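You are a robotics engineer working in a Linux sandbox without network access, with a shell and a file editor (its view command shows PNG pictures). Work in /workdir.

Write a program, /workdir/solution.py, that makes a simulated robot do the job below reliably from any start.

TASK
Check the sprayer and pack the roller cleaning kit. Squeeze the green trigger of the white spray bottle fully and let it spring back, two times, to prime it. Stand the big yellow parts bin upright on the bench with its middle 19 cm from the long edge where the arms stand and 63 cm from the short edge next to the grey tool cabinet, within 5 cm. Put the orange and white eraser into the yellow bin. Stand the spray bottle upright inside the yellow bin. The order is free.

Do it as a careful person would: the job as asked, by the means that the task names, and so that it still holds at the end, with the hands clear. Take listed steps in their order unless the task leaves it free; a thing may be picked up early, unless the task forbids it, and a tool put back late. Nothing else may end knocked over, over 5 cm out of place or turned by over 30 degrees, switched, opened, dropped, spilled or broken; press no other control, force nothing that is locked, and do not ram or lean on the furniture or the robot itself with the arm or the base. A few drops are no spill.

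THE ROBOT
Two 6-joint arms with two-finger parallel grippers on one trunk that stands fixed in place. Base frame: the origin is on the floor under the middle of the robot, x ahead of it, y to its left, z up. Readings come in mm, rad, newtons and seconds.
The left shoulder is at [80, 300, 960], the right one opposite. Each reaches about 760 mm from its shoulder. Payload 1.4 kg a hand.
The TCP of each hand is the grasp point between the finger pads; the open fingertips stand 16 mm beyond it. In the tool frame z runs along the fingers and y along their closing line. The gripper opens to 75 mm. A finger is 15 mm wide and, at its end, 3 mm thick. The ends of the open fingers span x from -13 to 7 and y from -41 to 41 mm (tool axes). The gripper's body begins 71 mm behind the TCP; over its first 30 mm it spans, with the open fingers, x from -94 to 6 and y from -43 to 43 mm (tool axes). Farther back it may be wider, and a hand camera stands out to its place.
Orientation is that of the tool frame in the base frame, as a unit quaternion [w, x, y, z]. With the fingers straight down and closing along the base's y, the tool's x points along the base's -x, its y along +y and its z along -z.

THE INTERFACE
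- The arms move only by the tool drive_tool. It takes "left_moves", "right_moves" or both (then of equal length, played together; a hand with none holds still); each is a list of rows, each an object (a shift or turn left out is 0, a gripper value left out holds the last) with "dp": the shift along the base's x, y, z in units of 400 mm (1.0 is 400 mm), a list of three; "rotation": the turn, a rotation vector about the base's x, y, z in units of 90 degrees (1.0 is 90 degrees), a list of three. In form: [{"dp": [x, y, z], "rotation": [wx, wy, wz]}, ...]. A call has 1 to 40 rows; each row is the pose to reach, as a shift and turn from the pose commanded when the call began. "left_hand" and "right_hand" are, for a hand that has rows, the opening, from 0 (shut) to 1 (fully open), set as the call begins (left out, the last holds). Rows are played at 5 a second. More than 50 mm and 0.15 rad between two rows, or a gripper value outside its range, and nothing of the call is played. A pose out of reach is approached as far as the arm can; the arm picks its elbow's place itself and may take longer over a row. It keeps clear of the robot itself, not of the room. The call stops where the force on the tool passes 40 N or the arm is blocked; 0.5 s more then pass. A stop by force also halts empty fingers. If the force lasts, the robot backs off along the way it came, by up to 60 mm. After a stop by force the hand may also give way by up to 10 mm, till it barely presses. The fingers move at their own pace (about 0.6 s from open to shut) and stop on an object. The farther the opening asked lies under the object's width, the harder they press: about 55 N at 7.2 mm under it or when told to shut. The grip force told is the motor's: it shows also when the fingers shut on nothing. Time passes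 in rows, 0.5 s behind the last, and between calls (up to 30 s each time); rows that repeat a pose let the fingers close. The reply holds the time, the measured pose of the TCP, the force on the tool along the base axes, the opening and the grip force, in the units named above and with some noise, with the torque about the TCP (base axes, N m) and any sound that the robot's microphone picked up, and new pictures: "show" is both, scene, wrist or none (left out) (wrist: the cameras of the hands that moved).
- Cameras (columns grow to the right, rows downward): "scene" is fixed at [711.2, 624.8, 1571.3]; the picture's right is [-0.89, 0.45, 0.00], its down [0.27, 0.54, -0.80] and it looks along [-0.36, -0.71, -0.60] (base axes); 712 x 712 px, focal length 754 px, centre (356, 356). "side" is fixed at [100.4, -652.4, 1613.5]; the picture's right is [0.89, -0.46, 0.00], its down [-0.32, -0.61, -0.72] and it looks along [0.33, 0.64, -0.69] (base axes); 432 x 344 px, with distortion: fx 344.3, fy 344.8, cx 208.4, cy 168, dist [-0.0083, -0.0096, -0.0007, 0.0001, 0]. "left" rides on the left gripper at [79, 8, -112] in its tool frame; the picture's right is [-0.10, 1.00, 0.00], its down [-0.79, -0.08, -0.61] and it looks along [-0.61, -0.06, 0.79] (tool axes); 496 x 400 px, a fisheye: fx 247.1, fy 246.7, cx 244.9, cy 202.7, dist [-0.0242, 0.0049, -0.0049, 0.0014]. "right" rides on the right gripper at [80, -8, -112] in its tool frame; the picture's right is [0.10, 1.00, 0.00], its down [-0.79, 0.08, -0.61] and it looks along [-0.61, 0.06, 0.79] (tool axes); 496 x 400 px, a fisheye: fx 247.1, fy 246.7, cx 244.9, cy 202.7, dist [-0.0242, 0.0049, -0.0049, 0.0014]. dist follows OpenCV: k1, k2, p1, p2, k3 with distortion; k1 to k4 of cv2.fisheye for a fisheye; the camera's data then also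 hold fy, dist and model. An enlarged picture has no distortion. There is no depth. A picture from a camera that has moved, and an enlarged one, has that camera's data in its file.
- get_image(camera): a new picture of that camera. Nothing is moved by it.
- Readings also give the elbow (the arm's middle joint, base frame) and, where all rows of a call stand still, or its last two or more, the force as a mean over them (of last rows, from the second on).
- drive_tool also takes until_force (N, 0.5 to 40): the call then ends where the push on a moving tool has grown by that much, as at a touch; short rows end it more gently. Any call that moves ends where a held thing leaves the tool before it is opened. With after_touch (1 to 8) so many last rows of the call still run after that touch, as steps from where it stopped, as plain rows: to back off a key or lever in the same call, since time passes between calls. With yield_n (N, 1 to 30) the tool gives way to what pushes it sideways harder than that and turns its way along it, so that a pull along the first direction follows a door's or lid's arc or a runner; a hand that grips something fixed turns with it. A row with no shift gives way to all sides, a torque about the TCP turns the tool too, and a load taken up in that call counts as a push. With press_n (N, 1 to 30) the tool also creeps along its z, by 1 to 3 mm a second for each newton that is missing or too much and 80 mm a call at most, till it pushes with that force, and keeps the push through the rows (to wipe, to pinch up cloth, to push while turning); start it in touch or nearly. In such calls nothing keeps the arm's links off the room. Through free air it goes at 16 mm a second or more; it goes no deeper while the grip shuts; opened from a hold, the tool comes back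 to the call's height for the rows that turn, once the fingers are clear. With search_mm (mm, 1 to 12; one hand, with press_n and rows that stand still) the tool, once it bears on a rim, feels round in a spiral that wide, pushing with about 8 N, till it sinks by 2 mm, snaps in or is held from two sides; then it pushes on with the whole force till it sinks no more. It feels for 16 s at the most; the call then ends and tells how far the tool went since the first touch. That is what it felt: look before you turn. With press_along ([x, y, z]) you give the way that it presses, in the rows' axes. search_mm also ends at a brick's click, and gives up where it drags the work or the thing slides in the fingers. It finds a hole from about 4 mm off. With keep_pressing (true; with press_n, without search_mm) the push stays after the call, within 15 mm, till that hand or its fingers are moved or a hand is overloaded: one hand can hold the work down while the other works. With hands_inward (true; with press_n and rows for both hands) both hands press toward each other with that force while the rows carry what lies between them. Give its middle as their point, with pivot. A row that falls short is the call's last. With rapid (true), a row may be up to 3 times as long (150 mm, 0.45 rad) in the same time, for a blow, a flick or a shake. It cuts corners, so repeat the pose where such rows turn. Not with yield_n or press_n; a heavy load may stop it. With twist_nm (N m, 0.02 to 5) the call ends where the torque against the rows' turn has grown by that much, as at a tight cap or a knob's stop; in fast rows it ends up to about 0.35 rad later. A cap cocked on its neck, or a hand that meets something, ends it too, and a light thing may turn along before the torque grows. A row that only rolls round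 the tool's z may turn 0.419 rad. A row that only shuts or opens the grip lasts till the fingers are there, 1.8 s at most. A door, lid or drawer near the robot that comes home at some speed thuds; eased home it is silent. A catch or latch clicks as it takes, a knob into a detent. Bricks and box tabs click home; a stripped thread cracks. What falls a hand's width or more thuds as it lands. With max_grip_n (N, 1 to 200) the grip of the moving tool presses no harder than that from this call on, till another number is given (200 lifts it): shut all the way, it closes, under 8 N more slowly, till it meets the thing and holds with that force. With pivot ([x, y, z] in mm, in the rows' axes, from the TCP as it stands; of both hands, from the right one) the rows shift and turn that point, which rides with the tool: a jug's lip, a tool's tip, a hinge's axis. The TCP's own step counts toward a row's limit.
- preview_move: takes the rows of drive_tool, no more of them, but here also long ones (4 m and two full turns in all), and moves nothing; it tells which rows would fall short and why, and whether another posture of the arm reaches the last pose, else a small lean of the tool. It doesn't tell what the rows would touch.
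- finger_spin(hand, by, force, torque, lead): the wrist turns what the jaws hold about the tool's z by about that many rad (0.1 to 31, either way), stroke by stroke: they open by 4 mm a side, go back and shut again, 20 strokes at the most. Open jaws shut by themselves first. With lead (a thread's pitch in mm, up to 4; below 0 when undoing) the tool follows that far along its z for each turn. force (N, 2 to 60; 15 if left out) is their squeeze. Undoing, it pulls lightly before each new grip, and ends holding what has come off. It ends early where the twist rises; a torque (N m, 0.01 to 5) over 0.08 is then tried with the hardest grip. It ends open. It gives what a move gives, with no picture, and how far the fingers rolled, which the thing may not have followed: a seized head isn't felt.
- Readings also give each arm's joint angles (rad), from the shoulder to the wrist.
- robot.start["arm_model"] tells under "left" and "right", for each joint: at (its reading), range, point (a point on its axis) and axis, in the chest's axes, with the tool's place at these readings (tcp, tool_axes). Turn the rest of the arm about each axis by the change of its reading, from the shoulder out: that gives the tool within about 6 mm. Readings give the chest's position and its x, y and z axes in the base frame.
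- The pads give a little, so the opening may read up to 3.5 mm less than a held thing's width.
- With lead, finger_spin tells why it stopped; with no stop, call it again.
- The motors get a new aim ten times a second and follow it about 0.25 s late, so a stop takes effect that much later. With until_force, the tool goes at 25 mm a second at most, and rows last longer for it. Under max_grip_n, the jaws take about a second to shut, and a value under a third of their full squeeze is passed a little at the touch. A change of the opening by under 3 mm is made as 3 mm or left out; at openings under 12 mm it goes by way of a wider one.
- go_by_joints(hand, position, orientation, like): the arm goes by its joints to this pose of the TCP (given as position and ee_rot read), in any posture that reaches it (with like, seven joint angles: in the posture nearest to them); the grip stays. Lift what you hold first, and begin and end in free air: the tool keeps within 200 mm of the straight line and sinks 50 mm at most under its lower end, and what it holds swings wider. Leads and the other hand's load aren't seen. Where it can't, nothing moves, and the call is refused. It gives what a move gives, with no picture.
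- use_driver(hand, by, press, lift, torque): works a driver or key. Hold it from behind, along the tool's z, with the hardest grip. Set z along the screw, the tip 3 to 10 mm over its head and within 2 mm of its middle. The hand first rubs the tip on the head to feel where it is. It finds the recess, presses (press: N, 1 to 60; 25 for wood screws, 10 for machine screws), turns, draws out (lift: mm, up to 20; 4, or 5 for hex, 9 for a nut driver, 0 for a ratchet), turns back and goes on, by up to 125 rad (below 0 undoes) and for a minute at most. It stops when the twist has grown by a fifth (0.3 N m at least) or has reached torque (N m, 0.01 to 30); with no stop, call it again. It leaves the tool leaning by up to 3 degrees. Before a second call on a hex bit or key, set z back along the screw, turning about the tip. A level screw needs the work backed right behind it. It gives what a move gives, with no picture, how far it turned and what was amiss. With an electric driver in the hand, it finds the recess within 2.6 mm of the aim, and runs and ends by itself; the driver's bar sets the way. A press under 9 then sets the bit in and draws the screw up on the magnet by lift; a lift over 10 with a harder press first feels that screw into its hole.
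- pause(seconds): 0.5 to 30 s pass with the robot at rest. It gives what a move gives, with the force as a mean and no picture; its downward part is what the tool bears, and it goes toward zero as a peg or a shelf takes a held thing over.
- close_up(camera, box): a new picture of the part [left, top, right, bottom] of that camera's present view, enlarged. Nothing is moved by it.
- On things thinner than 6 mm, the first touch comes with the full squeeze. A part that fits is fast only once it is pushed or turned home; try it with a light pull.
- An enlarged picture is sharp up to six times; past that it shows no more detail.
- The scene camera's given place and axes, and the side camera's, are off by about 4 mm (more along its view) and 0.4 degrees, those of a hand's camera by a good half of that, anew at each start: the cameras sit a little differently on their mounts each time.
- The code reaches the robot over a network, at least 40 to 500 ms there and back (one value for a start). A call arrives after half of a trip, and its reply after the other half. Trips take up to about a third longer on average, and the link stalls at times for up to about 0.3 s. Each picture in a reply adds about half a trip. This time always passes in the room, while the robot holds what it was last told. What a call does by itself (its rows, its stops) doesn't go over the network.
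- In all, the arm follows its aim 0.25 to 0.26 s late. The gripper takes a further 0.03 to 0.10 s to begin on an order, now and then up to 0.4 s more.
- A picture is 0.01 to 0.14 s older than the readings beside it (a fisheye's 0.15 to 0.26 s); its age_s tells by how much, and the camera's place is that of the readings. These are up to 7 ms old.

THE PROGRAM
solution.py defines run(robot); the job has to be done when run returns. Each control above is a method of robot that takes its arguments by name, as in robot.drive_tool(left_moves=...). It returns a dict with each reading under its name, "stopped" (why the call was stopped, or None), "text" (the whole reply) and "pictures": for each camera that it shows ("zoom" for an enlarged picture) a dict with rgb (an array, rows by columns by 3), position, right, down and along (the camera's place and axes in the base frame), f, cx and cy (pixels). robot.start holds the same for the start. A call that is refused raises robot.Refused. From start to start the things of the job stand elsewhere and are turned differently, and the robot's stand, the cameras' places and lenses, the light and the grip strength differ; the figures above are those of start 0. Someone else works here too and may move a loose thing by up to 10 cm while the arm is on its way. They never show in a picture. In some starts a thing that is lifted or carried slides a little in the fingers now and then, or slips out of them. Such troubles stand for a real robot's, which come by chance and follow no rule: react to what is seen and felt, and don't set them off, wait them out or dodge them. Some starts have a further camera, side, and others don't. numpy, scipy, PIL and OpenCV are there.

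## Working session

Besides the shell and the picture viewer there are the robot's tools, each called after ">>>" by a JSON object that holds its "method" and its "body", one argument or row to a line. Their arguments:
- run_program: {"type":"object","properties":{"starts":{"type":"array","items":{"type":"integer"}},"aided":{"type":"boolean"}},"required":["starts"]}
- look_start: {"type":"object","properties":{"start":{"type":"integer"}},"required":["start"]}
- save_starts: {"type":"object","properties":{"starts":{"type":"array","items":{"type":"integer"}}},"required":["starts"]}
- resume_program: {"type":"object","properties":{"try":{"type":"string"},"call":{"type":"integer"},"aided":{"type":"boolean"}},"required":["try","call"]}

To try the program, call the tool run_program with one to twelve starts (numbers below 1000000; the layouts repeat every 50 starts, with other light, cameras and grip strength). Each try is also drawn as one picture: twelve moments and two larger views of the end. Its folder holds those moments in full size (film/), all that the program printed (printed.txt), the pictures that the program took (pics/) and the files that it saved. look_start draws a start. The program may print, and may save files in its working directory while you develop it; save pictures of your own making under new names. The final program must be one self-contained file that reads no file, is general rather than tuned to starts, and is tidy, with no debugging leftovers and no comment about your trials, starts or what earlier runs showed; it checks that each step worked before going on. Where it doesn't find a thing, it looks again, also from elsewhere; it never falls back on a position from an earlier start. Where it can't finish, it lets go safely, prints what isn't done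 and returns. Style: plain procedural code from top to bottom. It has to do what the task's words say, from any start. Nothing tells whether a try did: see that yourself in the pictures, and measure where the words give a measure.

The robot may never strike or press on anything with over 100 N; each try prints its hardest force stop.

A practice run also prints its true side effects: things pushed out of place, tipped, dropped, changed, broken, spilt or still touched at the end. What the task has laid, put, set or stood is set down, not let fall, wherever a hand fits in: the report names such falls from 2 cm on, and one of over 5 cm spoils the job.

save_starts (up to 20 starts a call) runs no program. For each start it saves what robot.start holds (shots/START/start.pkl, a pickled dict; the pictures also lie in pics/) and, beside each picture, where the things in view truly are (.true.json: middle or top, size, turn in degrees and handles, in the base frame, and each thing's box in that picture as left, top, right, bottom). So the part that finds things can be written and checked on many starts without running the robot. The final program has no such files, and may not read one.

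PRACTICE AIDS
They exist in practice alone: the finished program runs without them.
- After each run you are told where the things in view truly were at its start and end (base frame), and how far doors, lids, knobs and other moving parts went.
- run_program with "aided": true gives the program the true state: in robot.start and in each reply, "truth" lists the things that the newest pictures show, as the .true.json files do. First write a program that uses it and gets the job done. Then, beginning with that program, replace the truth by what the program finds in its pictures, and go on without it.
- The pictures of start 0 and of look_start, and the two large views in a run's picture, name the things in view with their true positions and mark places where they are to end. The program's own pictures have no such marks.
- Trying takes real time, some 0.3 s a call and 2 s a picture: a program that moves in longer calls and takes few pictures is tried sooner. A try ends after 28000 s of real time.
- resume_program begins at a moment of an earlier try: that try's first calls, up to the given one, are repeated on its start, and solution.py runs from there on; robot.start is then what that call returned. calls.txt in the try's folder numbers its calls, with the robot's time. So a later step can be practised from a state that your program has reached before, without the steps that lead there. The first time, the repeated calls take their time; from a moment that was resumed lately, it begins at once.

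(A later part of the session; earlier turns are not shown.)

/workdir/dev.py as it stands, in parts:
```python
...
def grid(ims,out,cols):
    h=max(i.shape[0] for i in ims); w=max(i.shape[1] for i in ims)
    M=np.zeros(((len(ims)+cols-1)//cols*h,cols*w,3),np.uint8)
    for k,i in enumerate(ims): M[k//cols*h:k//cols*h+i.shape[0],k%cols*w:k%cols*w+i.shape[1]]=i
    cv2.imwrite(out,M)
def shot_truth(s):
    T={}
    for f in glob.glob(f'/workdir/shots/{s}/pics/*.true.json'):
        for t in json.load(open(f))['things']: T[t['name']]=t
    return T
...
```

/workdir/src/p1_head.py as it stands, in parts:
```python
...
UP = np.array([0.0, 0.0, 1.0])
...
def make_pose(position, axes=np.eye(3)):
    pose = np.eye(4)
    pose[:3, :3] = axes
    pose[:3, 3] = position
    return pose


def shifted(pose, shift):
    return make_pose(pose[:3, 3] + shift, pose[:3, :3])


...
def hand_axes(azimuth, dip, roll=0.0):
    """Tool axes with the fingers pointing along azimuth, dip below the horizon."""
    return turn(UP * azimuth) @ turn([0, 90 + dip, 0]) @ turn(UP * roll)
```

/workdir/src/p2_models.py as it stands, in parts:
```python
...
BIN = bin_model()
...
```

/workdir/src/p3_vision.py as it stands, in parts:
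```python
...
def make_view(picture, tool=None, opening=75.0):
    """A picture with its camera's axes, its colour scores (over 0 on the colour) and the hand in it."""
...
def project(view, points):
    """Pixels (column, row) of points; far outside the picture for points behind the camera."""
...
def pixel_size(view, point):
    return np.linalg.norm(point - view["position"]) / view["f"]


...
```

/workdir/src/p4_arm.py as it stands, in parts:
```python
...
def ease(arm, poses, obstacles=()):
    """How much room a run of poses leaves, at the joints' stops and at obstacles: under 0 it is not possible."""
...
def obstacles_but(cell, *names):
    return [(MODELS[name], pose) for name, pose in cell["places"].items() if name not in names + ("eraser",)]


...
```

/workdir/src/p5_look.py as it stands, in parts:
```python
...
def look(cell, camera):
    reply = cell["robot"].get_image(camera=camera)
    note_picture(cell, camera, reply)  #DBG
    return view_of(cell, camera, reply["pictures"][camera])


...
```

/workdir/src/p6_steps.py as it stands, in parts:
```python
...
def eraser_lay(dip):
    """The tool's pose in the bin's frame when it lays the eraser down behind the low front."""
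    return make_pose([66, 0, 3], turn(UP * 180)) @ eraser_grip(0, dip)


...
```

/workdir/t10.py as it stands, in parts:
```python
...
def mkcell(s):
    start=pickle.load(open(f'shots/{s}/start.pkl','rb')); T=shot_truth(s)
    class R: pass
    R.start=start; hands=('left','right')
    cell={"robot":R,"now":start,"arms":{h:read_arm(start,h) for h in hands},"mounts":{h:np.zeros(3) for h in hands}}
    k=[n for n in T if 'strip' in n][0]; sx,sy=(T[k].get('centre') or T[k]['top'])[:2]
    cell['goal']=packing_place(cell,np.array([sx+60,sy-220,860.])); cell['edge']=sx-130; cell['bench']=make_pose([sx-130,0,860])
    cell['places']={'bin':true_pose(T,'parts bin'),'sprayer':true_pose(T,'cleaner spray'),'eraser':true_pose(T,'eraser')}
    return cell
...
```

```bash
cd /workdir && cat runs/010_start1/dbg.txt | cut -c1-200 | sed -n 60,200p
```

```text
trigger [0.8, 0.63, 0.53] -0.0
    t88 l [ 599.  417. 1056.]  lead [ 4.  1. -0.] F [-0. -1.  1.] op 52.2  click
trigger [0.64, 0.62, 0.8] 20.0
    t91 l [ 600.  417. 1056.]  lead [ 3.  2. -0.] F [ 0. -1. -0.] op 75.1  
trigger [0.79, 0.63, 0.52] -0.0
  #19 left sprayer [594.1 427.1 858.4] y-41 lean [-0.1  2.4] s 0.79 T [591, 423] y140.0 t0 z860.0
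    t95 l [ 545.  346. 1054.] err [ 2.6  0.7 -4.4] [ 0.1  0.9 -0.1] lead [-3. -1.  4.] F [ 4. -1.  1.] op 75.1  
easiest eraser 44.67143267203585 (array([-2.4,  0. , 18.9]), array([-0.5,  0. , -0.9]))
    t99 l [480. 242. 950.] err [-1.1 -0.3  0.6] [ 0.4 -0.4  0.4] lead [ 1.  0. -1.] F [-5. -1. -3.] op 75.1  
    t101 l [481. 242. 950.]  lead [ 1. -0. -1.] F [-4. -0. -1.] op 49.9  
  #20 left eraser [510.7 219.4 858.4] y158 lean [4.2 0.4] s 0.94 T [505, 219] y156.0 t0 z860.0
  home_in 80 off [-0.5 -9.6  2.9] [ 0.5  3.8 -3.9]
  home_in 30 off [-0.4 -8.5 52.9] [ 0.5  3.8 -3.9]
    t103 l [498. 225. 907.] err [-2.1  0.8  3.5] [-0.1 -0.2 -0.1] lead [ 2. -1. -4.] F [-5.  1. -0.] op 49.9  
    t104 l [500. 224. 903.] err [-0.3  0.5 -1. ] [-0.2  0.1 -0.1] lead [ 2. -1. -3.] F [-4.  2.  0.] op 49.9  
  #21 left eraser [505.  218.4 859.5] y157 lean [ 4.4 -0.1] s 0.95 T [505, 219] y156.0 t0 z860.0
  home_in 30 off [ 3.3 -3.4 -3.6] [-0.2  0.3  0.8]
    t106 l [498. 222. 903.] err [ 4.  -0.9 -1.5] [0.1 0.1 0.4] lead [-2. -0. -1.] F [ 6. -0.  2.] op 49.9  
    t107 l [494. 223. 899.] err [-0.1  0.1 -6. ] [0.1 0.9 0.3] lead [-2. -0.  5.] F [ 3. -2. -0.] op 49.9  
    t108 l [494. 222. 906.] err [-0.6 -0.5  1.1] [ 0.1 -0.1  0.1] lead [-1.  0.  4.] F [ 3. -0.  1.] op 49.9  
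  #22 left eraser [504.7 218.6 860.4] y157 lean [ 4.3 -0.3] s 0.96 T [505, 219] y156.0 t0 z860.0
  home_in 30 off [0.  0.8 0.2] [-0.2  0.   0. ]
    t110 l [505. 219. 882.] err [-2.3  1.2  3.1] [-0.3 -0.1 -0. ] lead [ 2. -1. -3.] F [-3.  0. -0.] op 49.9  
    t111 l [507. 217. 877.] err [ 0.4 -0.8 -1.9] [ 0.2  0.3 -0.2] lead [ 2. -0. -1.] F [-5.  1. -1.] op 49.9  
    t113 l [507. 217. 877.]  lead [ 2. -0. -1.] F [-2.  1.  0.] op 20.9  
    t115 l [506. 217. 906.] err [-1.6  0.5 -9.1] [ 0.1  1.1 -0. ] lead [ 2. -0.  9.] F [ 0.  0. -2.] op 20.6  
    t116 l [507. 217. 914.] err [ 0.1  0.2 -1. ] [0.2 0.2 0. ] lead [ 2. -1. 10.] F [ 0.  1. -2.] op 20.6  
    t118 l [471. 249. 912.] err [-0.8 -1.5 -5. ] [0.2 1.4 0.4] lead [1. 2. 5.] F [ 4. -1.  0.] op 20.6  
bin plan [7] [572.  -64.5 860. ] 179.62675530363833 144.55092804865782 5.955542646839473
    t121 r [ 415. -337. 1036.] err [-1.7  1.1  4.8] [-0.2 -0.4 -0.2] lead [ 2. -1. -5.] F [-1.  1.  2.] op 75.1  
    t123 r [ 415. -337. 1035.]  lead [ 2. -1. -4.] F [-0.  1.  2.] op 49.9  
  #23 right bin [ 538.7 -278.2  853.4] y176 lean [ 0.6 -1.1] s 0.94 T [530, -270] y-90.0 t0 z860.0
  home_in 80 off [ 7.3 -5.5  7.3] [1.4 0.8 3.2]
    t124 r [ 416. -342. 1025.] err [ 1.3  0.4 -0.1] [-0.1  0.2  0.8] lead [ 0. -1. -4.] F [1. 0. 2.] op 49.9  
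  #24 right bin [ 539.1 -278.5  853.8] y176 lean [ 0.7 -1.1] s 0.94 T [530, -270] y-90.0 t0 z860.0
  home_in 80 off [ 0.5 -0.6 -1. ] [ 0.5 -0.   0.7]
    t127 r [ 468. -347.  970.] err [-0.8 -0.2  4.3] [ 0.1 -0.1  0. ] lead [ 1.  0. -4.] F [ 0. -1.  2.] op 49.9  
    t129 r [ 468. -345.  969.]  lead [ 0. -2. -3.] F [-2.  0.  1.] op 2.9  
    t131 r [ 468. -345.  970.] err [0.1 0.3 1. ] [ 0.3 -0.1 -0. ] lead [11. -1. 16.] F [-1. -0. -3.] op 2.9  
    t133 r [ 463. -348.  995.] err [ -5.6  -2.7 -11.6] [-0.5  2.3 -0.2] lead [15.  2. 28.] F [ 0.  0. -6.] op 2.9  
    t135 r [ 466. -346. 1004.] err [-2.1 -1.6 -2.8] [-0.7  1.1 -0. ] lead [17.  3. 32.] F [ 0. -0. -5.] op 2.9  
    t139 r [ 469.  -89. 1003.] err [-7.9 -5.1 -3.7] [-0.7  2.3  0.8] lead [13.  6. 18.] F [-6. -6. -7.] op 2.9  
    t141 r [478. -87. 988.] err [ 1.2 -2.8  3.5] [-1.2 -0.   0.3] lead [ 5.  4. 10.] F [5. 4. 2.] op 2.9  
    t143 r [485. -89. 975.] err [ 7.9 -4.7 16.9] [-1.6 -3.3 -0.5] lead [-1.  6. -3.] F [2. 3. 3.] op 2.9  
    t144 r [484. -90. 975.] err [-0.5 -0.9  0.3] [-0.8  0.2  0.5] lead [ 0.  1. -0.] F [-0. -1.  0.] op 2.9  
  #25 REST [ 7.4 -5.6  6.2] T [573, -60] y-121.0 t1 z860.0
    t146 r [484. -90. 975.] err [-0.2  0.1  0. ] [-0.   0.1  0.1] lead [ 0. -0.  0.] F [-1. -1.  1.] op 2.9  
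    t148 r [484. -90. 975.]  lead [ 0. -0.  0.] F [-0. -0.  0.] op 39.7  
    t150 r [ 434.  -61. 1031.] err [ 0.1 -1.2 -5.8] [-0.3  0.8  0. ] lead [-0.  1.  6.] F [ 1. -2. -2.] op 39.7  
  #26 right bin [578.5 -67.8 867.5] y145 lean [-1.7  0.1] s 0.96 T [573, -60] y-122.0 t0 z860.0
    t153 r [ 273. -202. 1070.] err [-0.  -0.3  0.3] [-0.2  0.3 -0.4] lead [ 0.  0. -0.] F [1. 1. 2.] op 39.7  
  #27 right bin [585.2 -86.2 857.9] y144 lean [ 0.8 -0.3] s 0.97 T [573, -60] y-122.0 t0 z860.0
  #28 right bin [585.2 -86.6 858.6] y144 lean [ 0.9 -0.4] s 0.97 T [573, -60] y-122.0 t0 z860.0
easiest bin 17.946342099812682 (array([63.8,  0. , 21.9]), array([-0.5,  0. , -0.9]))
    t157 l [ 442.   31. 1006.] err [-3.1  4.2 -1.5] [ 0.4  0.4 -0.1] lead [ 3. -4.  1.] F [-4.  2. -2.] op 20.6  
  #29 left bin [576.1 -56.  859.1] y150 lean [1.7 0.6] s 0.80 T [573, -60] y-122.0 t0 z860.0
  home_in 80 off [-12.5  -3.1  78.9] [-1.8  9.6 -5.5]
    t160 l [487.  -3. 958.] err [-0.2  1.7  6.8] [-0.3 -0.5 -0.2] lead [ 0. -2. -7.] F [-6.  5. -2.] op 20.6  
    t161 l [487.  -4. 958.] err [-0.2  1.4  6.6] [-0.3 -0.5  0.2] lead [  0.  -3. -13.] F [-6.  4.  0.] op 20.6  
    t162 l [487.  -4. 957.] err [-0.2  0.8  6.1] [-0.2 -0.4  0.1] lead [  1.  -4. -20.] F [-6.  5.  2.] op 20.6  
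    t163 l [488.  -5. 956.] err [0.7 0.3 5. ] [ 0.1 -0.2  0.2] lead [  0.  -4. -25.] F [-6.  5.  4.] op 20.6  
    t164 l [492.  -8. 953.] err [ 4.5 -3.2  1.8] [-0.5 -1.1  0.1] lead [ -4.  -1. -26.] F [-2.  1.  4.] op 20.6  
    t165 l [492.  -8. 952.] err [ 5.  -2.9  0.9] [-0.5 -1.1  0.1] lead [ -9.   2. -27.] F [ 1. -2.  7.] op 20.6  
  #30 left bin [573.4 -56.9 858.8] y150 lean [1.8 0.5] s 0.89 T [573, -60] y-122.0 t0 z860.0
  home_in 80 off [ 7.3 -1.8 -2.5] [0.2 1.3 0.1]
    t167 l [493.  -9. 948.] err [ 8.2 -3.5 -3.1] [-0.7 -1.5  0.1] lead [-18.   5. -24.] F [ 9. -5.  7.] op 20.6  
    t168 l [490.  -8. 946.] err [ 5.2 -2.5 -4.2] [-0.5 -0.8  0.1] lead [-23.   8. -20.] F [ 3. -0.  4.] op 20.6  
    t169 l [482.  -5. 946.] err [-2.1  0.6 -4.8] [ 0.1  1.  -0.2] lead [-21.   7. -15.] F [ 4. -1.  3.] op 20.6  
    t170 l [481.  -5. 946.] err [-3.5  1.  -4.5] [0.5 1.1 0.1] lead [-17.   6. -11.] F [ 4. -1.  3.] op 20.6  
    t171 l [480.  -4. 947.] err [-4.2  1.7 -3.8] [0.5 1.  0.1] lead [-13.   5.  -7.] F [11. -6.  3.] op 20.6  
    t172 l [480.  -4. 947.] err [-4.1  1.6 -3.9] [0.8 1.  0.2] lead [-9.  3. -3.] F [ 2. -1. -0.] op 20.6  
  #31 left bin [562.3 -51.3 860.1] y150 lean [1.7 0.4] s 0.92 T [563, -54] y-121.0 t0 z860.0
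  home_in 80 off [ 4.9 -0.9 -8.3] [-0.1 -1.2 -0.3]
    t174 l [473.  -2. 950.] err [-0.2 -0.9 -2.2] [ 0.3  0.9 -0.3] lead [-9.  4. -1.] F [ 6. -4.  2.] op 20.6  
  #32 left bin [562.  -50.6 860.5] y151 lean [1.8 0.3] s 0.92 T [562, -54] y-121.0 t0 z860.0
    t177 l [504. -21. 899.] err [-2.2 -2.1  6.7] [-0.2 -0.  -0. ] lead [ 2.  2. -7.] F [-5.  4.  0.] op 20.6  
    t178 l [510. -22. 898.] err [ 3.9 -3.1  6. ] [-0.9 -1.1 -0.2] lead [ -2.   5. -13.] F [ 2. -2.  3.] op 20.6  
    t180 l [511. -23. 898.] err [ 5.  -3.4  5.4] [-0.9 -1.6 -0. ] lead [ -7.   9. -18.] F [-1. -2.  4.] op 20.6  
    t181 l [511. -23. 898.] err [ 4.9 -3.3  5.2] [-0.9 -1.4  0. ] lead [-11.  12. -23.] F [ 4. -3.  5.] op 20.6  
    t182 l [511. -22. 897.] err [ 4.3 -3.2  4.7] [-0.7 -1.1  0. ] lead [-16.  15. -28.] F [ 2. -1.  5.] op 20.6  
    t184 l [507. -21. 892.] err [ 0.9 -1.3 -0.3] [-0.3 -0.3  0.1] lead [-17.  17. -28.] F [-5.  3.  2.] op 20.6  
    t186 l [510. -25. 891.] err [ 3.9 -5.7 14.8] [-1.2 -1.6 -0.1] lead [ -4.   6. -15.] F [ 1. -1.  4.] op 20.6  
    t188 l [510. -26. 892.] err [-0.3 -0.5  1.3] [0. 0. 0.] lead [ 0.  0. -1.] F [-4.  4. -1.] op 20.6  
  #33 REST [ 3.6 -6.2 10.1] T [508, -25] y149.0 t5 z865.0
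    t189 l [510. -26. 893.] err [0.  0.  0.2] [0. 0. 0.] lead [ 0.  0. -0.] F [-2.  2. -0.] op 20.6  
    t190 l [510. -26. 893.]  lead [ 0.  0. -0.] F [-1.  2. -1.] op 31.6  
    t193 l [464.   3. 977.] err [  0.5   0.2 -10.9] [ 0.4  1.  -0.2] lead [-0. -0. 11.] F [ 0.  0. -2.] op 31.6  
    t197 l [ 485.   -7. 1050.] err [ 1.4 -0.2 -4.8] [0.2 0.9 0.3] lead [-1.  0.  5.] F [ 3. -2.  1.] op 31.6  
  #34 left bin [559.4 -55.  847.3] y151 lean [-2.7 -0. ] s 0.89 T [562, -54] y-121.0 t0 z860.0
  #35 left eraser [513.1 -35.3 839.3] y152 lean [0.9 1.2] s 0.87 T [507, -27] y151.0 t0 z864.0
eraser in bin frame [59.4 15.8 -8.7] 1.321027297088011
  #36 right bin [574.6 -78.7 857.6] y145 lean [ 0.7 -0.2] s 0.96 T [562, -54] y-121.0 t0 z860.0
TROUBLE the bin has been moved
    t202 l [ 254.  161. 1072.] err [ 2.5 -2.4  1.8] [ 0.1 -0.5 -0.2] lead [-2.  2. -2.] F [ 0. -1.  1.] op 31.6  
  #37 right bin [574.8 -78.7 857.4] y145 lean [ 0.7 -0.2] s 0.96 T [562, -54] y-121.0 t0 z860.0
  #38 scene bin [567.1 -48.2 860. ] y149 lean [-0.  0.] s 0.98 T [562, -54] y-121.0 t0 z860.0
  #40 scene sprayer [598.9 441.3 860. ] y-40 lean [ 0. -0.] s 0.96 T [591, 423] y139.0 t0 z860.0
  #41 right bin [574.3 -78.  854.3] y144 lean [ 0.2 -0.1] s 0.96 T [562, -54] y-121.0 t0 z860.0
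    t209 l [ 487.    1. 1054.] err [-2.8  3.4 -1.2] [-0.1  0.7  0.2] lead [ 3. -3.  1.] F [-1.  1.  0.] op 31.6  
  #42 left bin [556.7 -57.9 844.8] y152 lean [-3.3 -0. ] s 0.91 T [562, -54] y-121.0 t0 z860.0
  #43 left eraser [510.7 -36.8 839. ] y152 lean [0.3 0.9] s 0.88 T [507, -27] y151.0 t0 z864.0
eraser in bin frame [61.  12.  -6.2] -0.481907690689572
  #44 right bin [574.1 -78.  854.4] y144 lean [ 0.2 -0.2] s 0.96 T [562, -54] y-121.0 t0 z860.0
free spot (-42, -16) 14
easiest sprayer 5.456588874803436 (array([ -6.,   0., 206.]), array([1., 0., 0.]))
easiest sprayer 5.456588874803436 (array([ -6.,   0., 206.]), array([1., 0., 0.]))
    t218 l [ 525.  499. 1067.] err [-0.5 -3.9  0.6] [-0.4  0.5  0.2] lead [ 1.  4. -1.] F [-3. -4. -0.] op 31.6  
    t220 l [ 525.  498. 1066.]  lead [ 0.  5. -0.] F [0. 1. 0.] op 67.6  
  #45 left sprayer [596.9 420.1 864. ] y-40 lean [3.  1.1] s 0.92 T [591, 423] y139.0 t0 z860.0
  home_in 90 off [ -3.5 -13.5   8.9] [ 0.3  1.5 -2.2]
    t222 l [ 524.  484. 1063.] err [-0.1  1.5 -7. ] [-0.6  0.5 -0.3] lead [ 0. -2.  7.] F [ 2.  3. -0.] op 67.6  
  #46 left sprayer [594.9 419.9 862.9] y-40 lean [3.2 1.1] s 0.92 T [591, 423] y139.0 t0 z860.0
  home_in 90 off [-5.8 -2.8 -0.5] [-0.2  0.1  0.7]
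  home_in 35 off [-7.3 -2.7 54.4] [-0.2  0.1  0.7]
    t224 l [ 560.  446. 1068.] err [-3.8 -0.7 -0.4] [-0.   0.  -0.1] lead [4. 1. 0.] F [-5. -1. -1.] op 67.6  
  #47 left sprayer [594.9 420.7 861.5] y-40 lean [3.3 0.9] s 0.89 T [591, 423] y139.0 t0 z860.0
  home_in 35 off [0.7 3.7 1.9] [-0.1  0.2  0. ]
    t226 l [ 564.  447. 1071.] err [0.6 0.1 3.1] [ 0.2 -0.1 -0.1] lead [ 3.  1. -3.] F [-3. -1.  1.] op 67.6  
  #48 left sprayer [594.5 420.7 861.2] y-41 lean [3.3 0.7] s 0.92 T [591, 423] y139.0 t0 z860.0
  home_in 35 off [ 3.4 -0.  -0.5] [ 0.7  0.1 -0.1]
    t228 l [ 587.  424. 1070.] err [-3.2 -0.5  2.9] [ 0.2 -0.1  0.1] lead [ 3.  1. -3.] F [-4. -2. -1.] op 67.6  
    t229 l [ 590.  425. 1065.] err [ 0.   0.4 -2. ] [-0.1  0.2  0.2] lead [ 3.  0. -1.] F [-5. -1. -1.] op 67.6  
    t231 l [ 590.  425. 1065.]  lead [ 3.  0. -1.] F [-5. -1.  0.] op 32.5  
    t234 l [ 590.  424. 1067.] err [-0.3 -1.1  1.9] [ 0.2 -0.2 -0.1] lead [ 0.  0. 50.] F [ 0.  1. -7.] op 32.5  
    t236 l [ 592.  426. 1091.] err [  2.1   0.6 -12.4] [-0.8  1.6  0.1] lead [-5. -3. 65.] F [  0.  -0. -10.] op 32.5  
    t237 l [ 590.  426. 1102.] err [ 0.1  0.5 -1. ] [-0.1  0.3  0.3] lead [-6. -4. 66.] F [  1.   1. -10.] op 32.5  
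    t241 l [ 472.  216. 1177.] err [102.7 175.9  70.6] [  3.8 -14.   -6. ] lead [-104. -175.    9.] F [-0.  1. -0.] op 0.0 stopped in row 15 (left hand): the held thing left the tool; the commanded po
TROUBLE the left arm was stopped in row 15 (left hand): the held thing left the tool; the commanded pose is now the measured one
    t242 l [ 472.  216. 1177.] err [0. 0. 0.] [0. 0. 0.] lead [0. 0. 0.] F [1. 0. 0.] op 0.0  
    t244 l [ 472.  216. 1177.]  lead [0. 0. 0.] F [ 1.  1. -0.] op 68.1  
    t247 l [ 401.  267. 1163.] err [1.9 0.2 1.3] [0.1 0.1 0.3] lead [-2. -0. -1.] F [ 2. -1.  2.] op 68.1  
    t250 l [ 253.  162. 1068.] err [ 2.1 -1.8 -1.7] [-0.3  0.1  0.1] lead [-2.  2.  2.] F [-2.  0. -5.] op 68.1  
  #49 right bin [574.1 -77.9 854.2] y144 lean [ 0.1 -0.1] s 0.97 T [562, -54] y-121.0 t0 z860.0
  #51 scene sprayer [490.8 248.  860. ] y-34 lean [ 0. -0.] s 0.95 T [485, 233] y145.0 t0 z860.0
    t256 l [ 475.  -12. 1053.] err [-1.7  4.4 -1.6] [-0.   0.8  0.3] lead [ 2. -4.  2.] F [-3.  4. -2.] op 68.1  
  #52 left bin [559.5 -58.8 856.5] y152 lean [-2.6 -3.5] s 0.88 T [562, -54] y-121.0 t0 z860.0
  #53 left eraser [515.  -32.5 840.4] y152 lean [1.3 1.6] s 0.88 T [507, -27] y151.0 t0 z864.0
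eraser in bin frame [ 55.2  21.3 -15.6] 0.2892541672429701
  #54 right bin [573.9 -77.8 854.4] y144 lean [ 0.2 -0.1] s 0.96 T [562, -54] y-121.0 t0 z860.0
free spot (-38, -20) 12.103494774748604
easiest sprayer 28.261071570061358 (array([ -6.,   0., 206.]), array([1., 0., 0.]))
```

View /workdir/runs/010_start1/film.png

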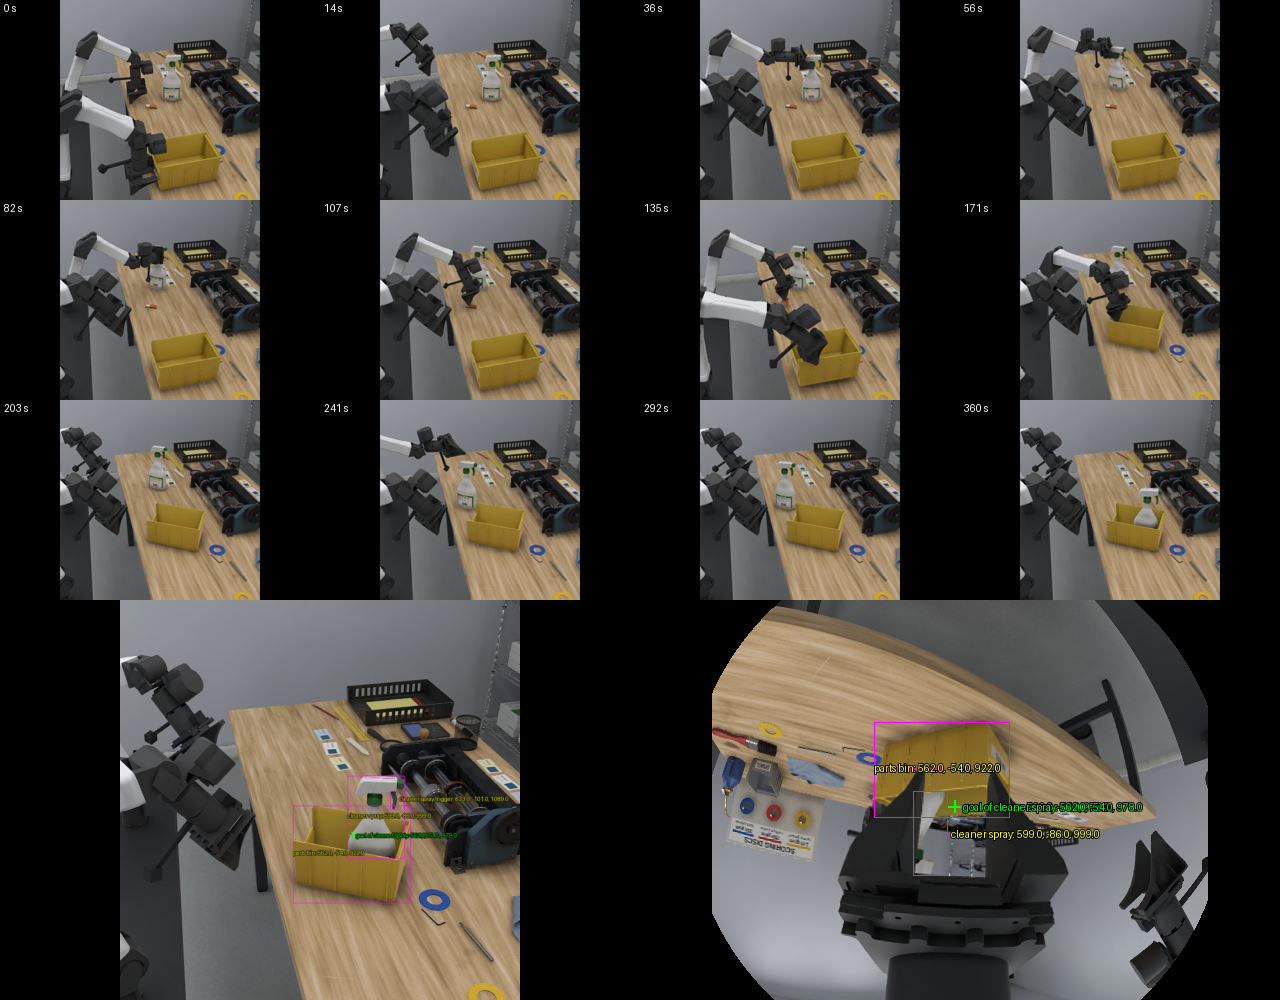

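```bash
cd /workdir && cat > t17.py <<'E'
from dev import *
ims=[]
for s in range(20):
    st=pickle.load(open(f'shots/{s}/start.pkl','rb')); T=shot_truth(s)
    k=[n for n in T if 'strip' in n][0]; sx,sy=(T[k].get('centre') or T[k]['top'])[:2]
    corner=np.array([sx-130,sy-850,860.])
    for c in ('scene','side'):
        if c not in st['pictures']: continue
        v=make_view(st['pictures'][c]); p=project(v,corner+[100,0,0]); h,w=v['rgb'].shape[:2]
        if (p>10).all() and (p<[w-10,h-10]).all():
            im=v['rgb'][:,:,::-1].copy(); hh=350/pixel_size(v,corner); kk=300/(2*hh)
            A=np.array([[kk,0,150-kk*p[0]],[0,kk,150-kk*p[1]]]); im=cv2.warpAffine(im,A,(300,300),flags=cv2.INTER_CUBIC)
            for d in ([0,0,0],[100,0,0],[200,0,0]):
                q=project(v,corner+d)*kk+A[:,2]; cv2.circle(im,tuple(int(x) for x in q),2,(255,0,255),-1)
            cv2.putText(im,f'{s} {c}',(3,14),0,0.5,(0,255,255),1); ims.append(im)
print(len(ims)); grid(ims[:12],'v/f.png',4)
E
python3 t17.py
```

```text
11
```

View /workdir/v/f.png

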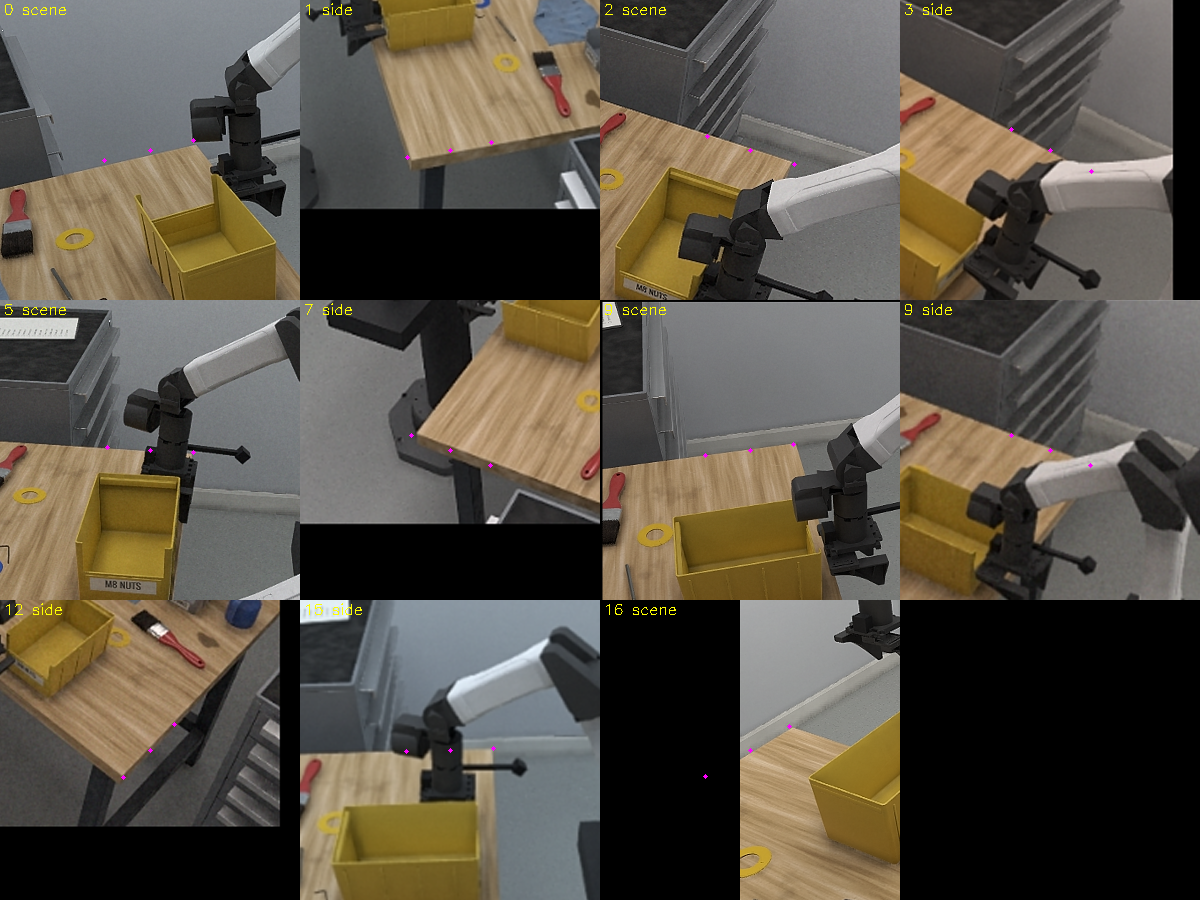

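```bash
cd /workdir && cat > t18.py <<'E'
from t10 import *
for s in range(20):
    cell=mkcell(s); T=shot_truth(s)
    k=[n for n in T if 'strip' in n][0]; sx,sy=(T[k].get('centre') or T[k]['top'])[:2]
    b=cell['bench']; al=sy-850
    out='%2d %d %d '%(s,sx,sy)
    for (x,dy,z,az,dip) in ((45,10,50,-15,58),(45,10,50,-25,58),(45,-30,50,-15,58),(45,10,50,-10,50),(60,10,50,-10,62)):
        out+=' %4.0f'%ease(cell['arms']['right'],[b@make_pose([x,al+dy,z],hand_axes(az,dip))],obstacles_but(cell))
    g=cell['goal']
    out+=' | lay'
    for d in (66,61,56,50):
        out+=' (%d: %.0f %.0f)'%(d,ease(cell['arms']['left'],[g@shifted(eraser_lay(d),85*UP)],[(BIN,g)]),ease(cell['arms']['left'],[g@eraser_lay(d)],[(BIN,g)]))
    print(out)
E
python3 t18.py
```

```text
 0 460 150    44   49   37   53   34 | lay (66: 10 7) (61: 24 1) (56: 21 -5) (50: 17 -13)
 1 510 150    40   45   12   52   16 | lay (66: -1 7) (61: -1 1) (56: 18 -5) (50: 17 -13)
 2 510 100     5   13   -1   26   -1 | lay (66: -1 -11) (61: -1 1) (56: -1 -6) (50: 17 -13)
 3 510 150    41   45   13   52   16 | lay (66: -1 7) (61: -1 1) (56: 19 -5) (50: 17 -13)
 4 460 150    44   49   37   53   34 | lay (66: 10 7) (61: 24 1) (56: 21 -5) (50: 17 -13)
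 5 510 150    41   45   13   52   16 | lay (66: -1 7) (61: -1 1) (56: 19 -5) (50: 17 -13)
 6 510 150    41   45   12   52   16 | lay (66: -1 7) (61: -1 1) (56: 19 -5) (50: 17 -13)
 7 510 150    41   45   13   52   16 | lay (66: -1 7) (61: -1 1) (56: 19 -5) (50: 17 -13)
 8 510 150    41   45   12   52   16 | lay (66: -1 7) (61: -1 1) (56: 19 -5) (50: 17 -13)
 9 510 100     5   13   -1   25   -1 | lay (66: -1 -11) (61: -1 1) (56: -1 -6) (50: 17 -13)
10 510 150    41   45   13   52   16 | lay (66: -1 7) (61: -1 1) (56: 19 -5) (50: 17 -13)
11 510 150    41   45   13   52   16 | lay (66: -1 7) (61: -1 1) (56: 19 -5) (50: 17 -13)
12 510 150    41   45   12   52   16 | lay (66: -1 7) (61: -1 1) (56: 19 -5) (50: 17 -13)
13 510 100     5   13   -1   26   -1 | lay (66: -1 -11) (61: -1 1) (56: -1 -6) (50: 17 -13)
14 510 150    41   45   13   52   16 | lay (66: -1 7) (61: -1 1) (56: 19 -5) (50: 17 -13)
15 460 150    44   49   37   53   34 | lay (66: 10 7) (61: 24 1) (56: 21 -5) (50: 17 -13)
16 460 150    44   49   37   53   34 | lay (66: 10 7) (61: 24 1) (56: 21 -5) (50: 17 -13)
17 510 200    48   52   42   59   38 | lay (66: -1 7) (61: 21 1) (56: 21 -5) (50: 17 -13)
18 510 200    49   52   42   59   38 | lay (66: -1 7) (61: 21 1) (56: 21 -5) (50: 17 -13)
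19 460 200    51   55   46   60   42 | lay (66: 26 7) (61: 24 1) (56: 21 -5) (50: 17 -13)
```

```bash
cd /workdir && for d in runs/008_start7 runs/009_start[04] runs/010_*; do echo $d; grep -h "REST\|easiest eraser\|in bin frame" $d/dbg.txt | cut -c1-130; done; python3 t10.py | cut -c1-170
```

```text
runs/008_start7
  #10 REST [-0.2  0.4 -0.9] T [585, 411] y57.0 t1 z860.0
easiest eraser 46.39600471295672 (array([ 2.4,  0. , 18.9]), array([ 0.5,  0. , -0.9]))
  #26 REST [0.9 2.2 4.4] T [573, -52] y-125.0 t4 z860.0
  #32 REST [ 4.2 -2.7  3.3] T [518, -13] y-34.0 t4 z864.0
eraser in bin frame [63.8  5.  -6. ] 179.93756962636203
  #41 REST [ 4.5 -5.3  7. ] T [595, -92] y-33.0 t1 z863.0
runs/009_start0
  #11 REST [ 1.5 -1.7 -3. ] T [538, 487] y-28.0 t1 z860.0
easiest eraser 42.32391841189797 (array([-2.4,  0. , 18.9]), array([-0.5,  0. , -0.9]))
  #26 REST [ 0.5 -5.3  7.3] T [467, -178] y-67.0 t2 z860.0
  #29 REST [ 6.2 -2.7  2.3] T [522, -60] y-115.0 t3 z860.0
  #36 REST [ 4.  -3.8  5.8] T [469, -33] y155.0 t2 z864.0
eraser in bin frame [57.8  5.3 -8.9] 0.2835536876910404
  #44 REST [-1.3 -0.6 10.9] T [572, -67] y-25.0 t1 z864.0
runs/009_start4
  #12 REST [ 0.1 -0.8  0.1] T [530, 485] y67.0 t2 z859.0
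easiest eraser 44.0104289862897 (array([ 2.4,  0. , 18.9]), array([ 0.5,  0. , -0.9]))
easiest eraser 47.8096810188995 (array([ 2.4,  0. , 18.9]), array([ 0.5,  0. , -0.9]))
  #37 REST [ 0.6  5.8 -0.4] T [463, -189] y168.0 t4 z860.0
  #41 REST [-2.1  4.8  4.9] T [509, -64] y-134.0 t0 z860.0
  #48 REST [ 2.7 -2.7  4.6] T [466, -18] y-45.0 t0 z864.0
eraser in bin frame [65.   3.3 -3.9] 178.67460608745486
  #58 REST [-1.2  0.9 17.3] T [539, -105] y-43.0 t2 z863.0
runs/010_start1
  #11 REST [ 0.3 -2.7  3.1] T [586, 419] y141.0 t3 z859.0
easiest eraser 44.67143267203585 (array([-2.4,  0. , 18.9]), array([-0.5,  0. , -0.9]))
  #25 REST [ 7.4 -5.6  6.2] T [573, -60] y-121.0 t1 z860.0
  #33 REST [ 3.6 -6.2 10.1] T [508, -25] y149.0 t5 z865.0
eraser in bin frame [59.4 15.8 -8.7] 1.321027297088011
eraser in bin frame [61.  12.  -6.2] -0.481907690689572
eraser in bin frame [ 55.2  21.3 -15.6] 0.2892541672429701
eraser in bin frame [ 56.7  19.9 -15.1] -0.2933399156709985
  #72 REST [-1.5 -1.3 10.1] T [598, -76] y155.0 t4 z862.0
runs/010_start2
  #10 REST [-0.1  0.  -0.4] T [582, 417] y58.0 t3 z860.0
easiest eraser 40.167428385372155 (array([ 2.4,  0. , 18.9]), array([ 0.5,  0. , -0.9]))
easiest eraser 30.616059633665046 (array([ 2.4,  0. , 18.9]), array([ 0.5,  0. , -0.9]))
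  #30 REST [ 1.1  0.3 -0.1] T [559, -118] y-132.0 t0 z860.0
  #36 REST [ 1.9 -3.1  7.3] T [512, -77] y-42.0 t10 z865.0
eraser in bin frame [72.5  3.3  2. ] 179.05575382526146
  #46 REST [ 3.  -0.8 13.2] T [591, -157] y-43.0 t3 z863.0
runs/010_start3
  #12 REST [ 0.3  1.  -3. ] T [593, 415] y60.0 t1 z860.0
easiest eraser 47.630360402282086 (array([-2.4,  0. , 18.9]), array([-0.5,  0. , -0.9]))
  #29 REST [ 5.9 -5.2  2.8] T [571, -61] y-125.0 t3 z860.0
  #36 REST [ 1.8 -0.6  5.5] T [516, -24] y145.0 t3 z864.0
eraser in bin frame [65.7  8.8 -6. ] -1.1081301374828527
  #45 REST [0.3 0.9 8.7] T [598, -107] y-35.0 t1 z863.0
runs/010_start5
  #10 REST [ 0.8 -0.6  0.9] T [580, 418] y-29.0 t1 z859.0
easiest eraser 40.03382908349403 (array([-2.4,  0. , 18.9]), array([-0.5,  0. , -0.9]))
easiest eraser 28.759578065858182 (array([-2.4,  0. , 18.9]), array([-0.5,  0. , -0.9]))
  #32 REST [-3.6 -0.4  0.7] T [558, -38] y-124.0 t3 z860.0
  #38 REST [ 2.2 -2.4  4.7] T [508, 0] y145.0 t0 z864.0
eraser in bin frame [ 63.    5.  -10.4] 1.2948596985742733
  #49 REST [-1.4 -0.5  7.1] T [606, -51] y-35.0 t2 z863.0
runs/010_start6
  #10 REST [-0.2 -0.9  1.9] T [582, 420] y-118.0 t2 z859.0
easiest eraser 39.71697142353597 (array([ 2.4,  0. , 18.9]), array([ 0.5,  0. , -0.9]))
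  #24 REST [-0.6  3.1 -1. ] T [509, -186] y156.0 t3 z860.0
  #27 REST [-0.2  8.1 11.4] T [560, -63] y-128.0 t2 z860.0
  #33 REST [2.7 0.4 2.2] T [509, -23] y-38.0 t4 z864.0
eraser in bin frame [63.8  5.7  0.8] 178.32292882094595
  #43 REST [-1.1  0.3  9.9] T [584, -109] y146.0 t3 z863.0
runs/010_start9
  #10 REST [-0.3 -0.8 -3.2] T [588, 420] y-121.0 t1 z860.0
easiest eraser 41.73894283871574 (array([ 2.4,  0. , 18.9]), array([ 0.5,  0. , -0.9]))
  #24 REST [ 2.9 -3.3 -0.5] T [561, -130] y-130.0 t1 z860.0
  #30 REST [ 4.4 -1.4  7.6] T [516, -90] y-40.0 t8 z864.0
eraser in bin frame [69.   2.7  4.2] 179.9243668800937
  #40 REST [ 1.3 -2.  13.6] T [601, -159] y150.0 t1 z864.0
 0 edge  2.8 -0.4 spr 33 work -18 eraser 42 #1 | 7 g18 -88>-159 | 9 g3 -159>153 pack 45 lay [29, 40, 46] 0.5s
 1 edge  7.6 -0.6 spr 47 work -9 eraser 46 #1 | 6 g7 -180>144 pack 32 lay [7, 30, 46] 0.2s
 2 edge  7.9  0.5 spr 42 work -8 eraser 42 #0 | 20 g17 92>141 pack 15 lay [-1, 1, 22] 0.2s
 3 edge  3.5 -0.2 spr 46 work -1 eraser 48 #1 | 5 g7 -179>144 pack 32 lay [7, 30, 46] 0.2s
 4 edge -1.1  0.3 spr 25 work -1 eraser 44 #0 | 8 g2 1>81 | 20 g15 81>141 pack 32 lay [31, 42, 46] 0.7s
 5 edge  1.3 -0.4 spr 32 work -1 eraser 41 #1 | 9 g17 91>144 pack 32 lay [7, 30, 46] 0.2s
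 6 edge -2.7 -0.1 spr 18 work -8 eraser 39 #0 | 13 g2 -1>69 | 9 g17 69>144 pack 32 lay [7, 30, 46] 0.7s
 7 edge  3.3 -0.6 spr 30 work -19 eraser 46 #0 | 6 g7 -180>144 pack 32 lay [7, 30, 46] 0.2s
 8 edge  2.9  0.4 spr 32 work -9 eraser 31 #1 | 6 g7 -179>144 pack 32 lay [7, 30, 46] 0.2s
 9 edge -0.4 -0.4 spr 32 work -52 eraser 42 #0 | 10 g7 -180>141 pack 15 lay [-1, 1, 22] 0.2s
10 edge  5.4 -0.4 spr 13 work -0 eraser 42 #1 | 9 g18 -89>-156 | 6 g7 -156>144 pack 32 lay [7, 30, 46] 0.4s
11 edge  0.6  0.0 spr 48 work -50 eraser 26 #0 | 9 g18 -91>-156 | 6 g7 -156>144 pack 32 lay [7, 30, 46] 0.4s
12 edge  0.9  0.1 spr 11 work -36 eraser 41 #0 | 6 g7 -180>144 pack 32 lay [7, 30, 46] 0.2s
13 edge  0.3 -0.1 spr 30 work -2 eraser 33 #1 | 12 g2 0>66 | 20 g17 66>141 pack 15 lay [-1, 1, 22] 0.7s
14 edge -3.8  0.6 spr 25 work -62 eraser 35 #0 | 5 g7 -180>144 pack 32 lay [7, 30, 46] 0.2s
15 edge  3.2  0.5 spr 16 work -29 eraser 46 #1 | 16 g19 -180>141 pack 32 lay [31, 42, 46] 0.2s
16 edge -4.8 -0.3 spr 43 work -58 eraser 37 #0 | 9 g3 -179>153 pack 45 lay [29, 40, 46] 0.2s
17 edge -1.0 -0.2 spr 17 work -23 eraser 44 #0 | 15 g19 89>148 pack 32 lay [28, 40, 46] 0.2s
18 edge  6.9 -0.4 spr 19 work -20 eraser 46 #0 | 7 g18 -93>-152 | 6 g11 -152>148 pack 32 lay [28, 40, 46] 0.5s
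19 edge  0.8  0.5 spr 23 work -15 eraser 39 #1 | 5 g18 -90>-155 | 18 g7 -155>157 pack 45 lay [34, 44, 46] 0.5s
```

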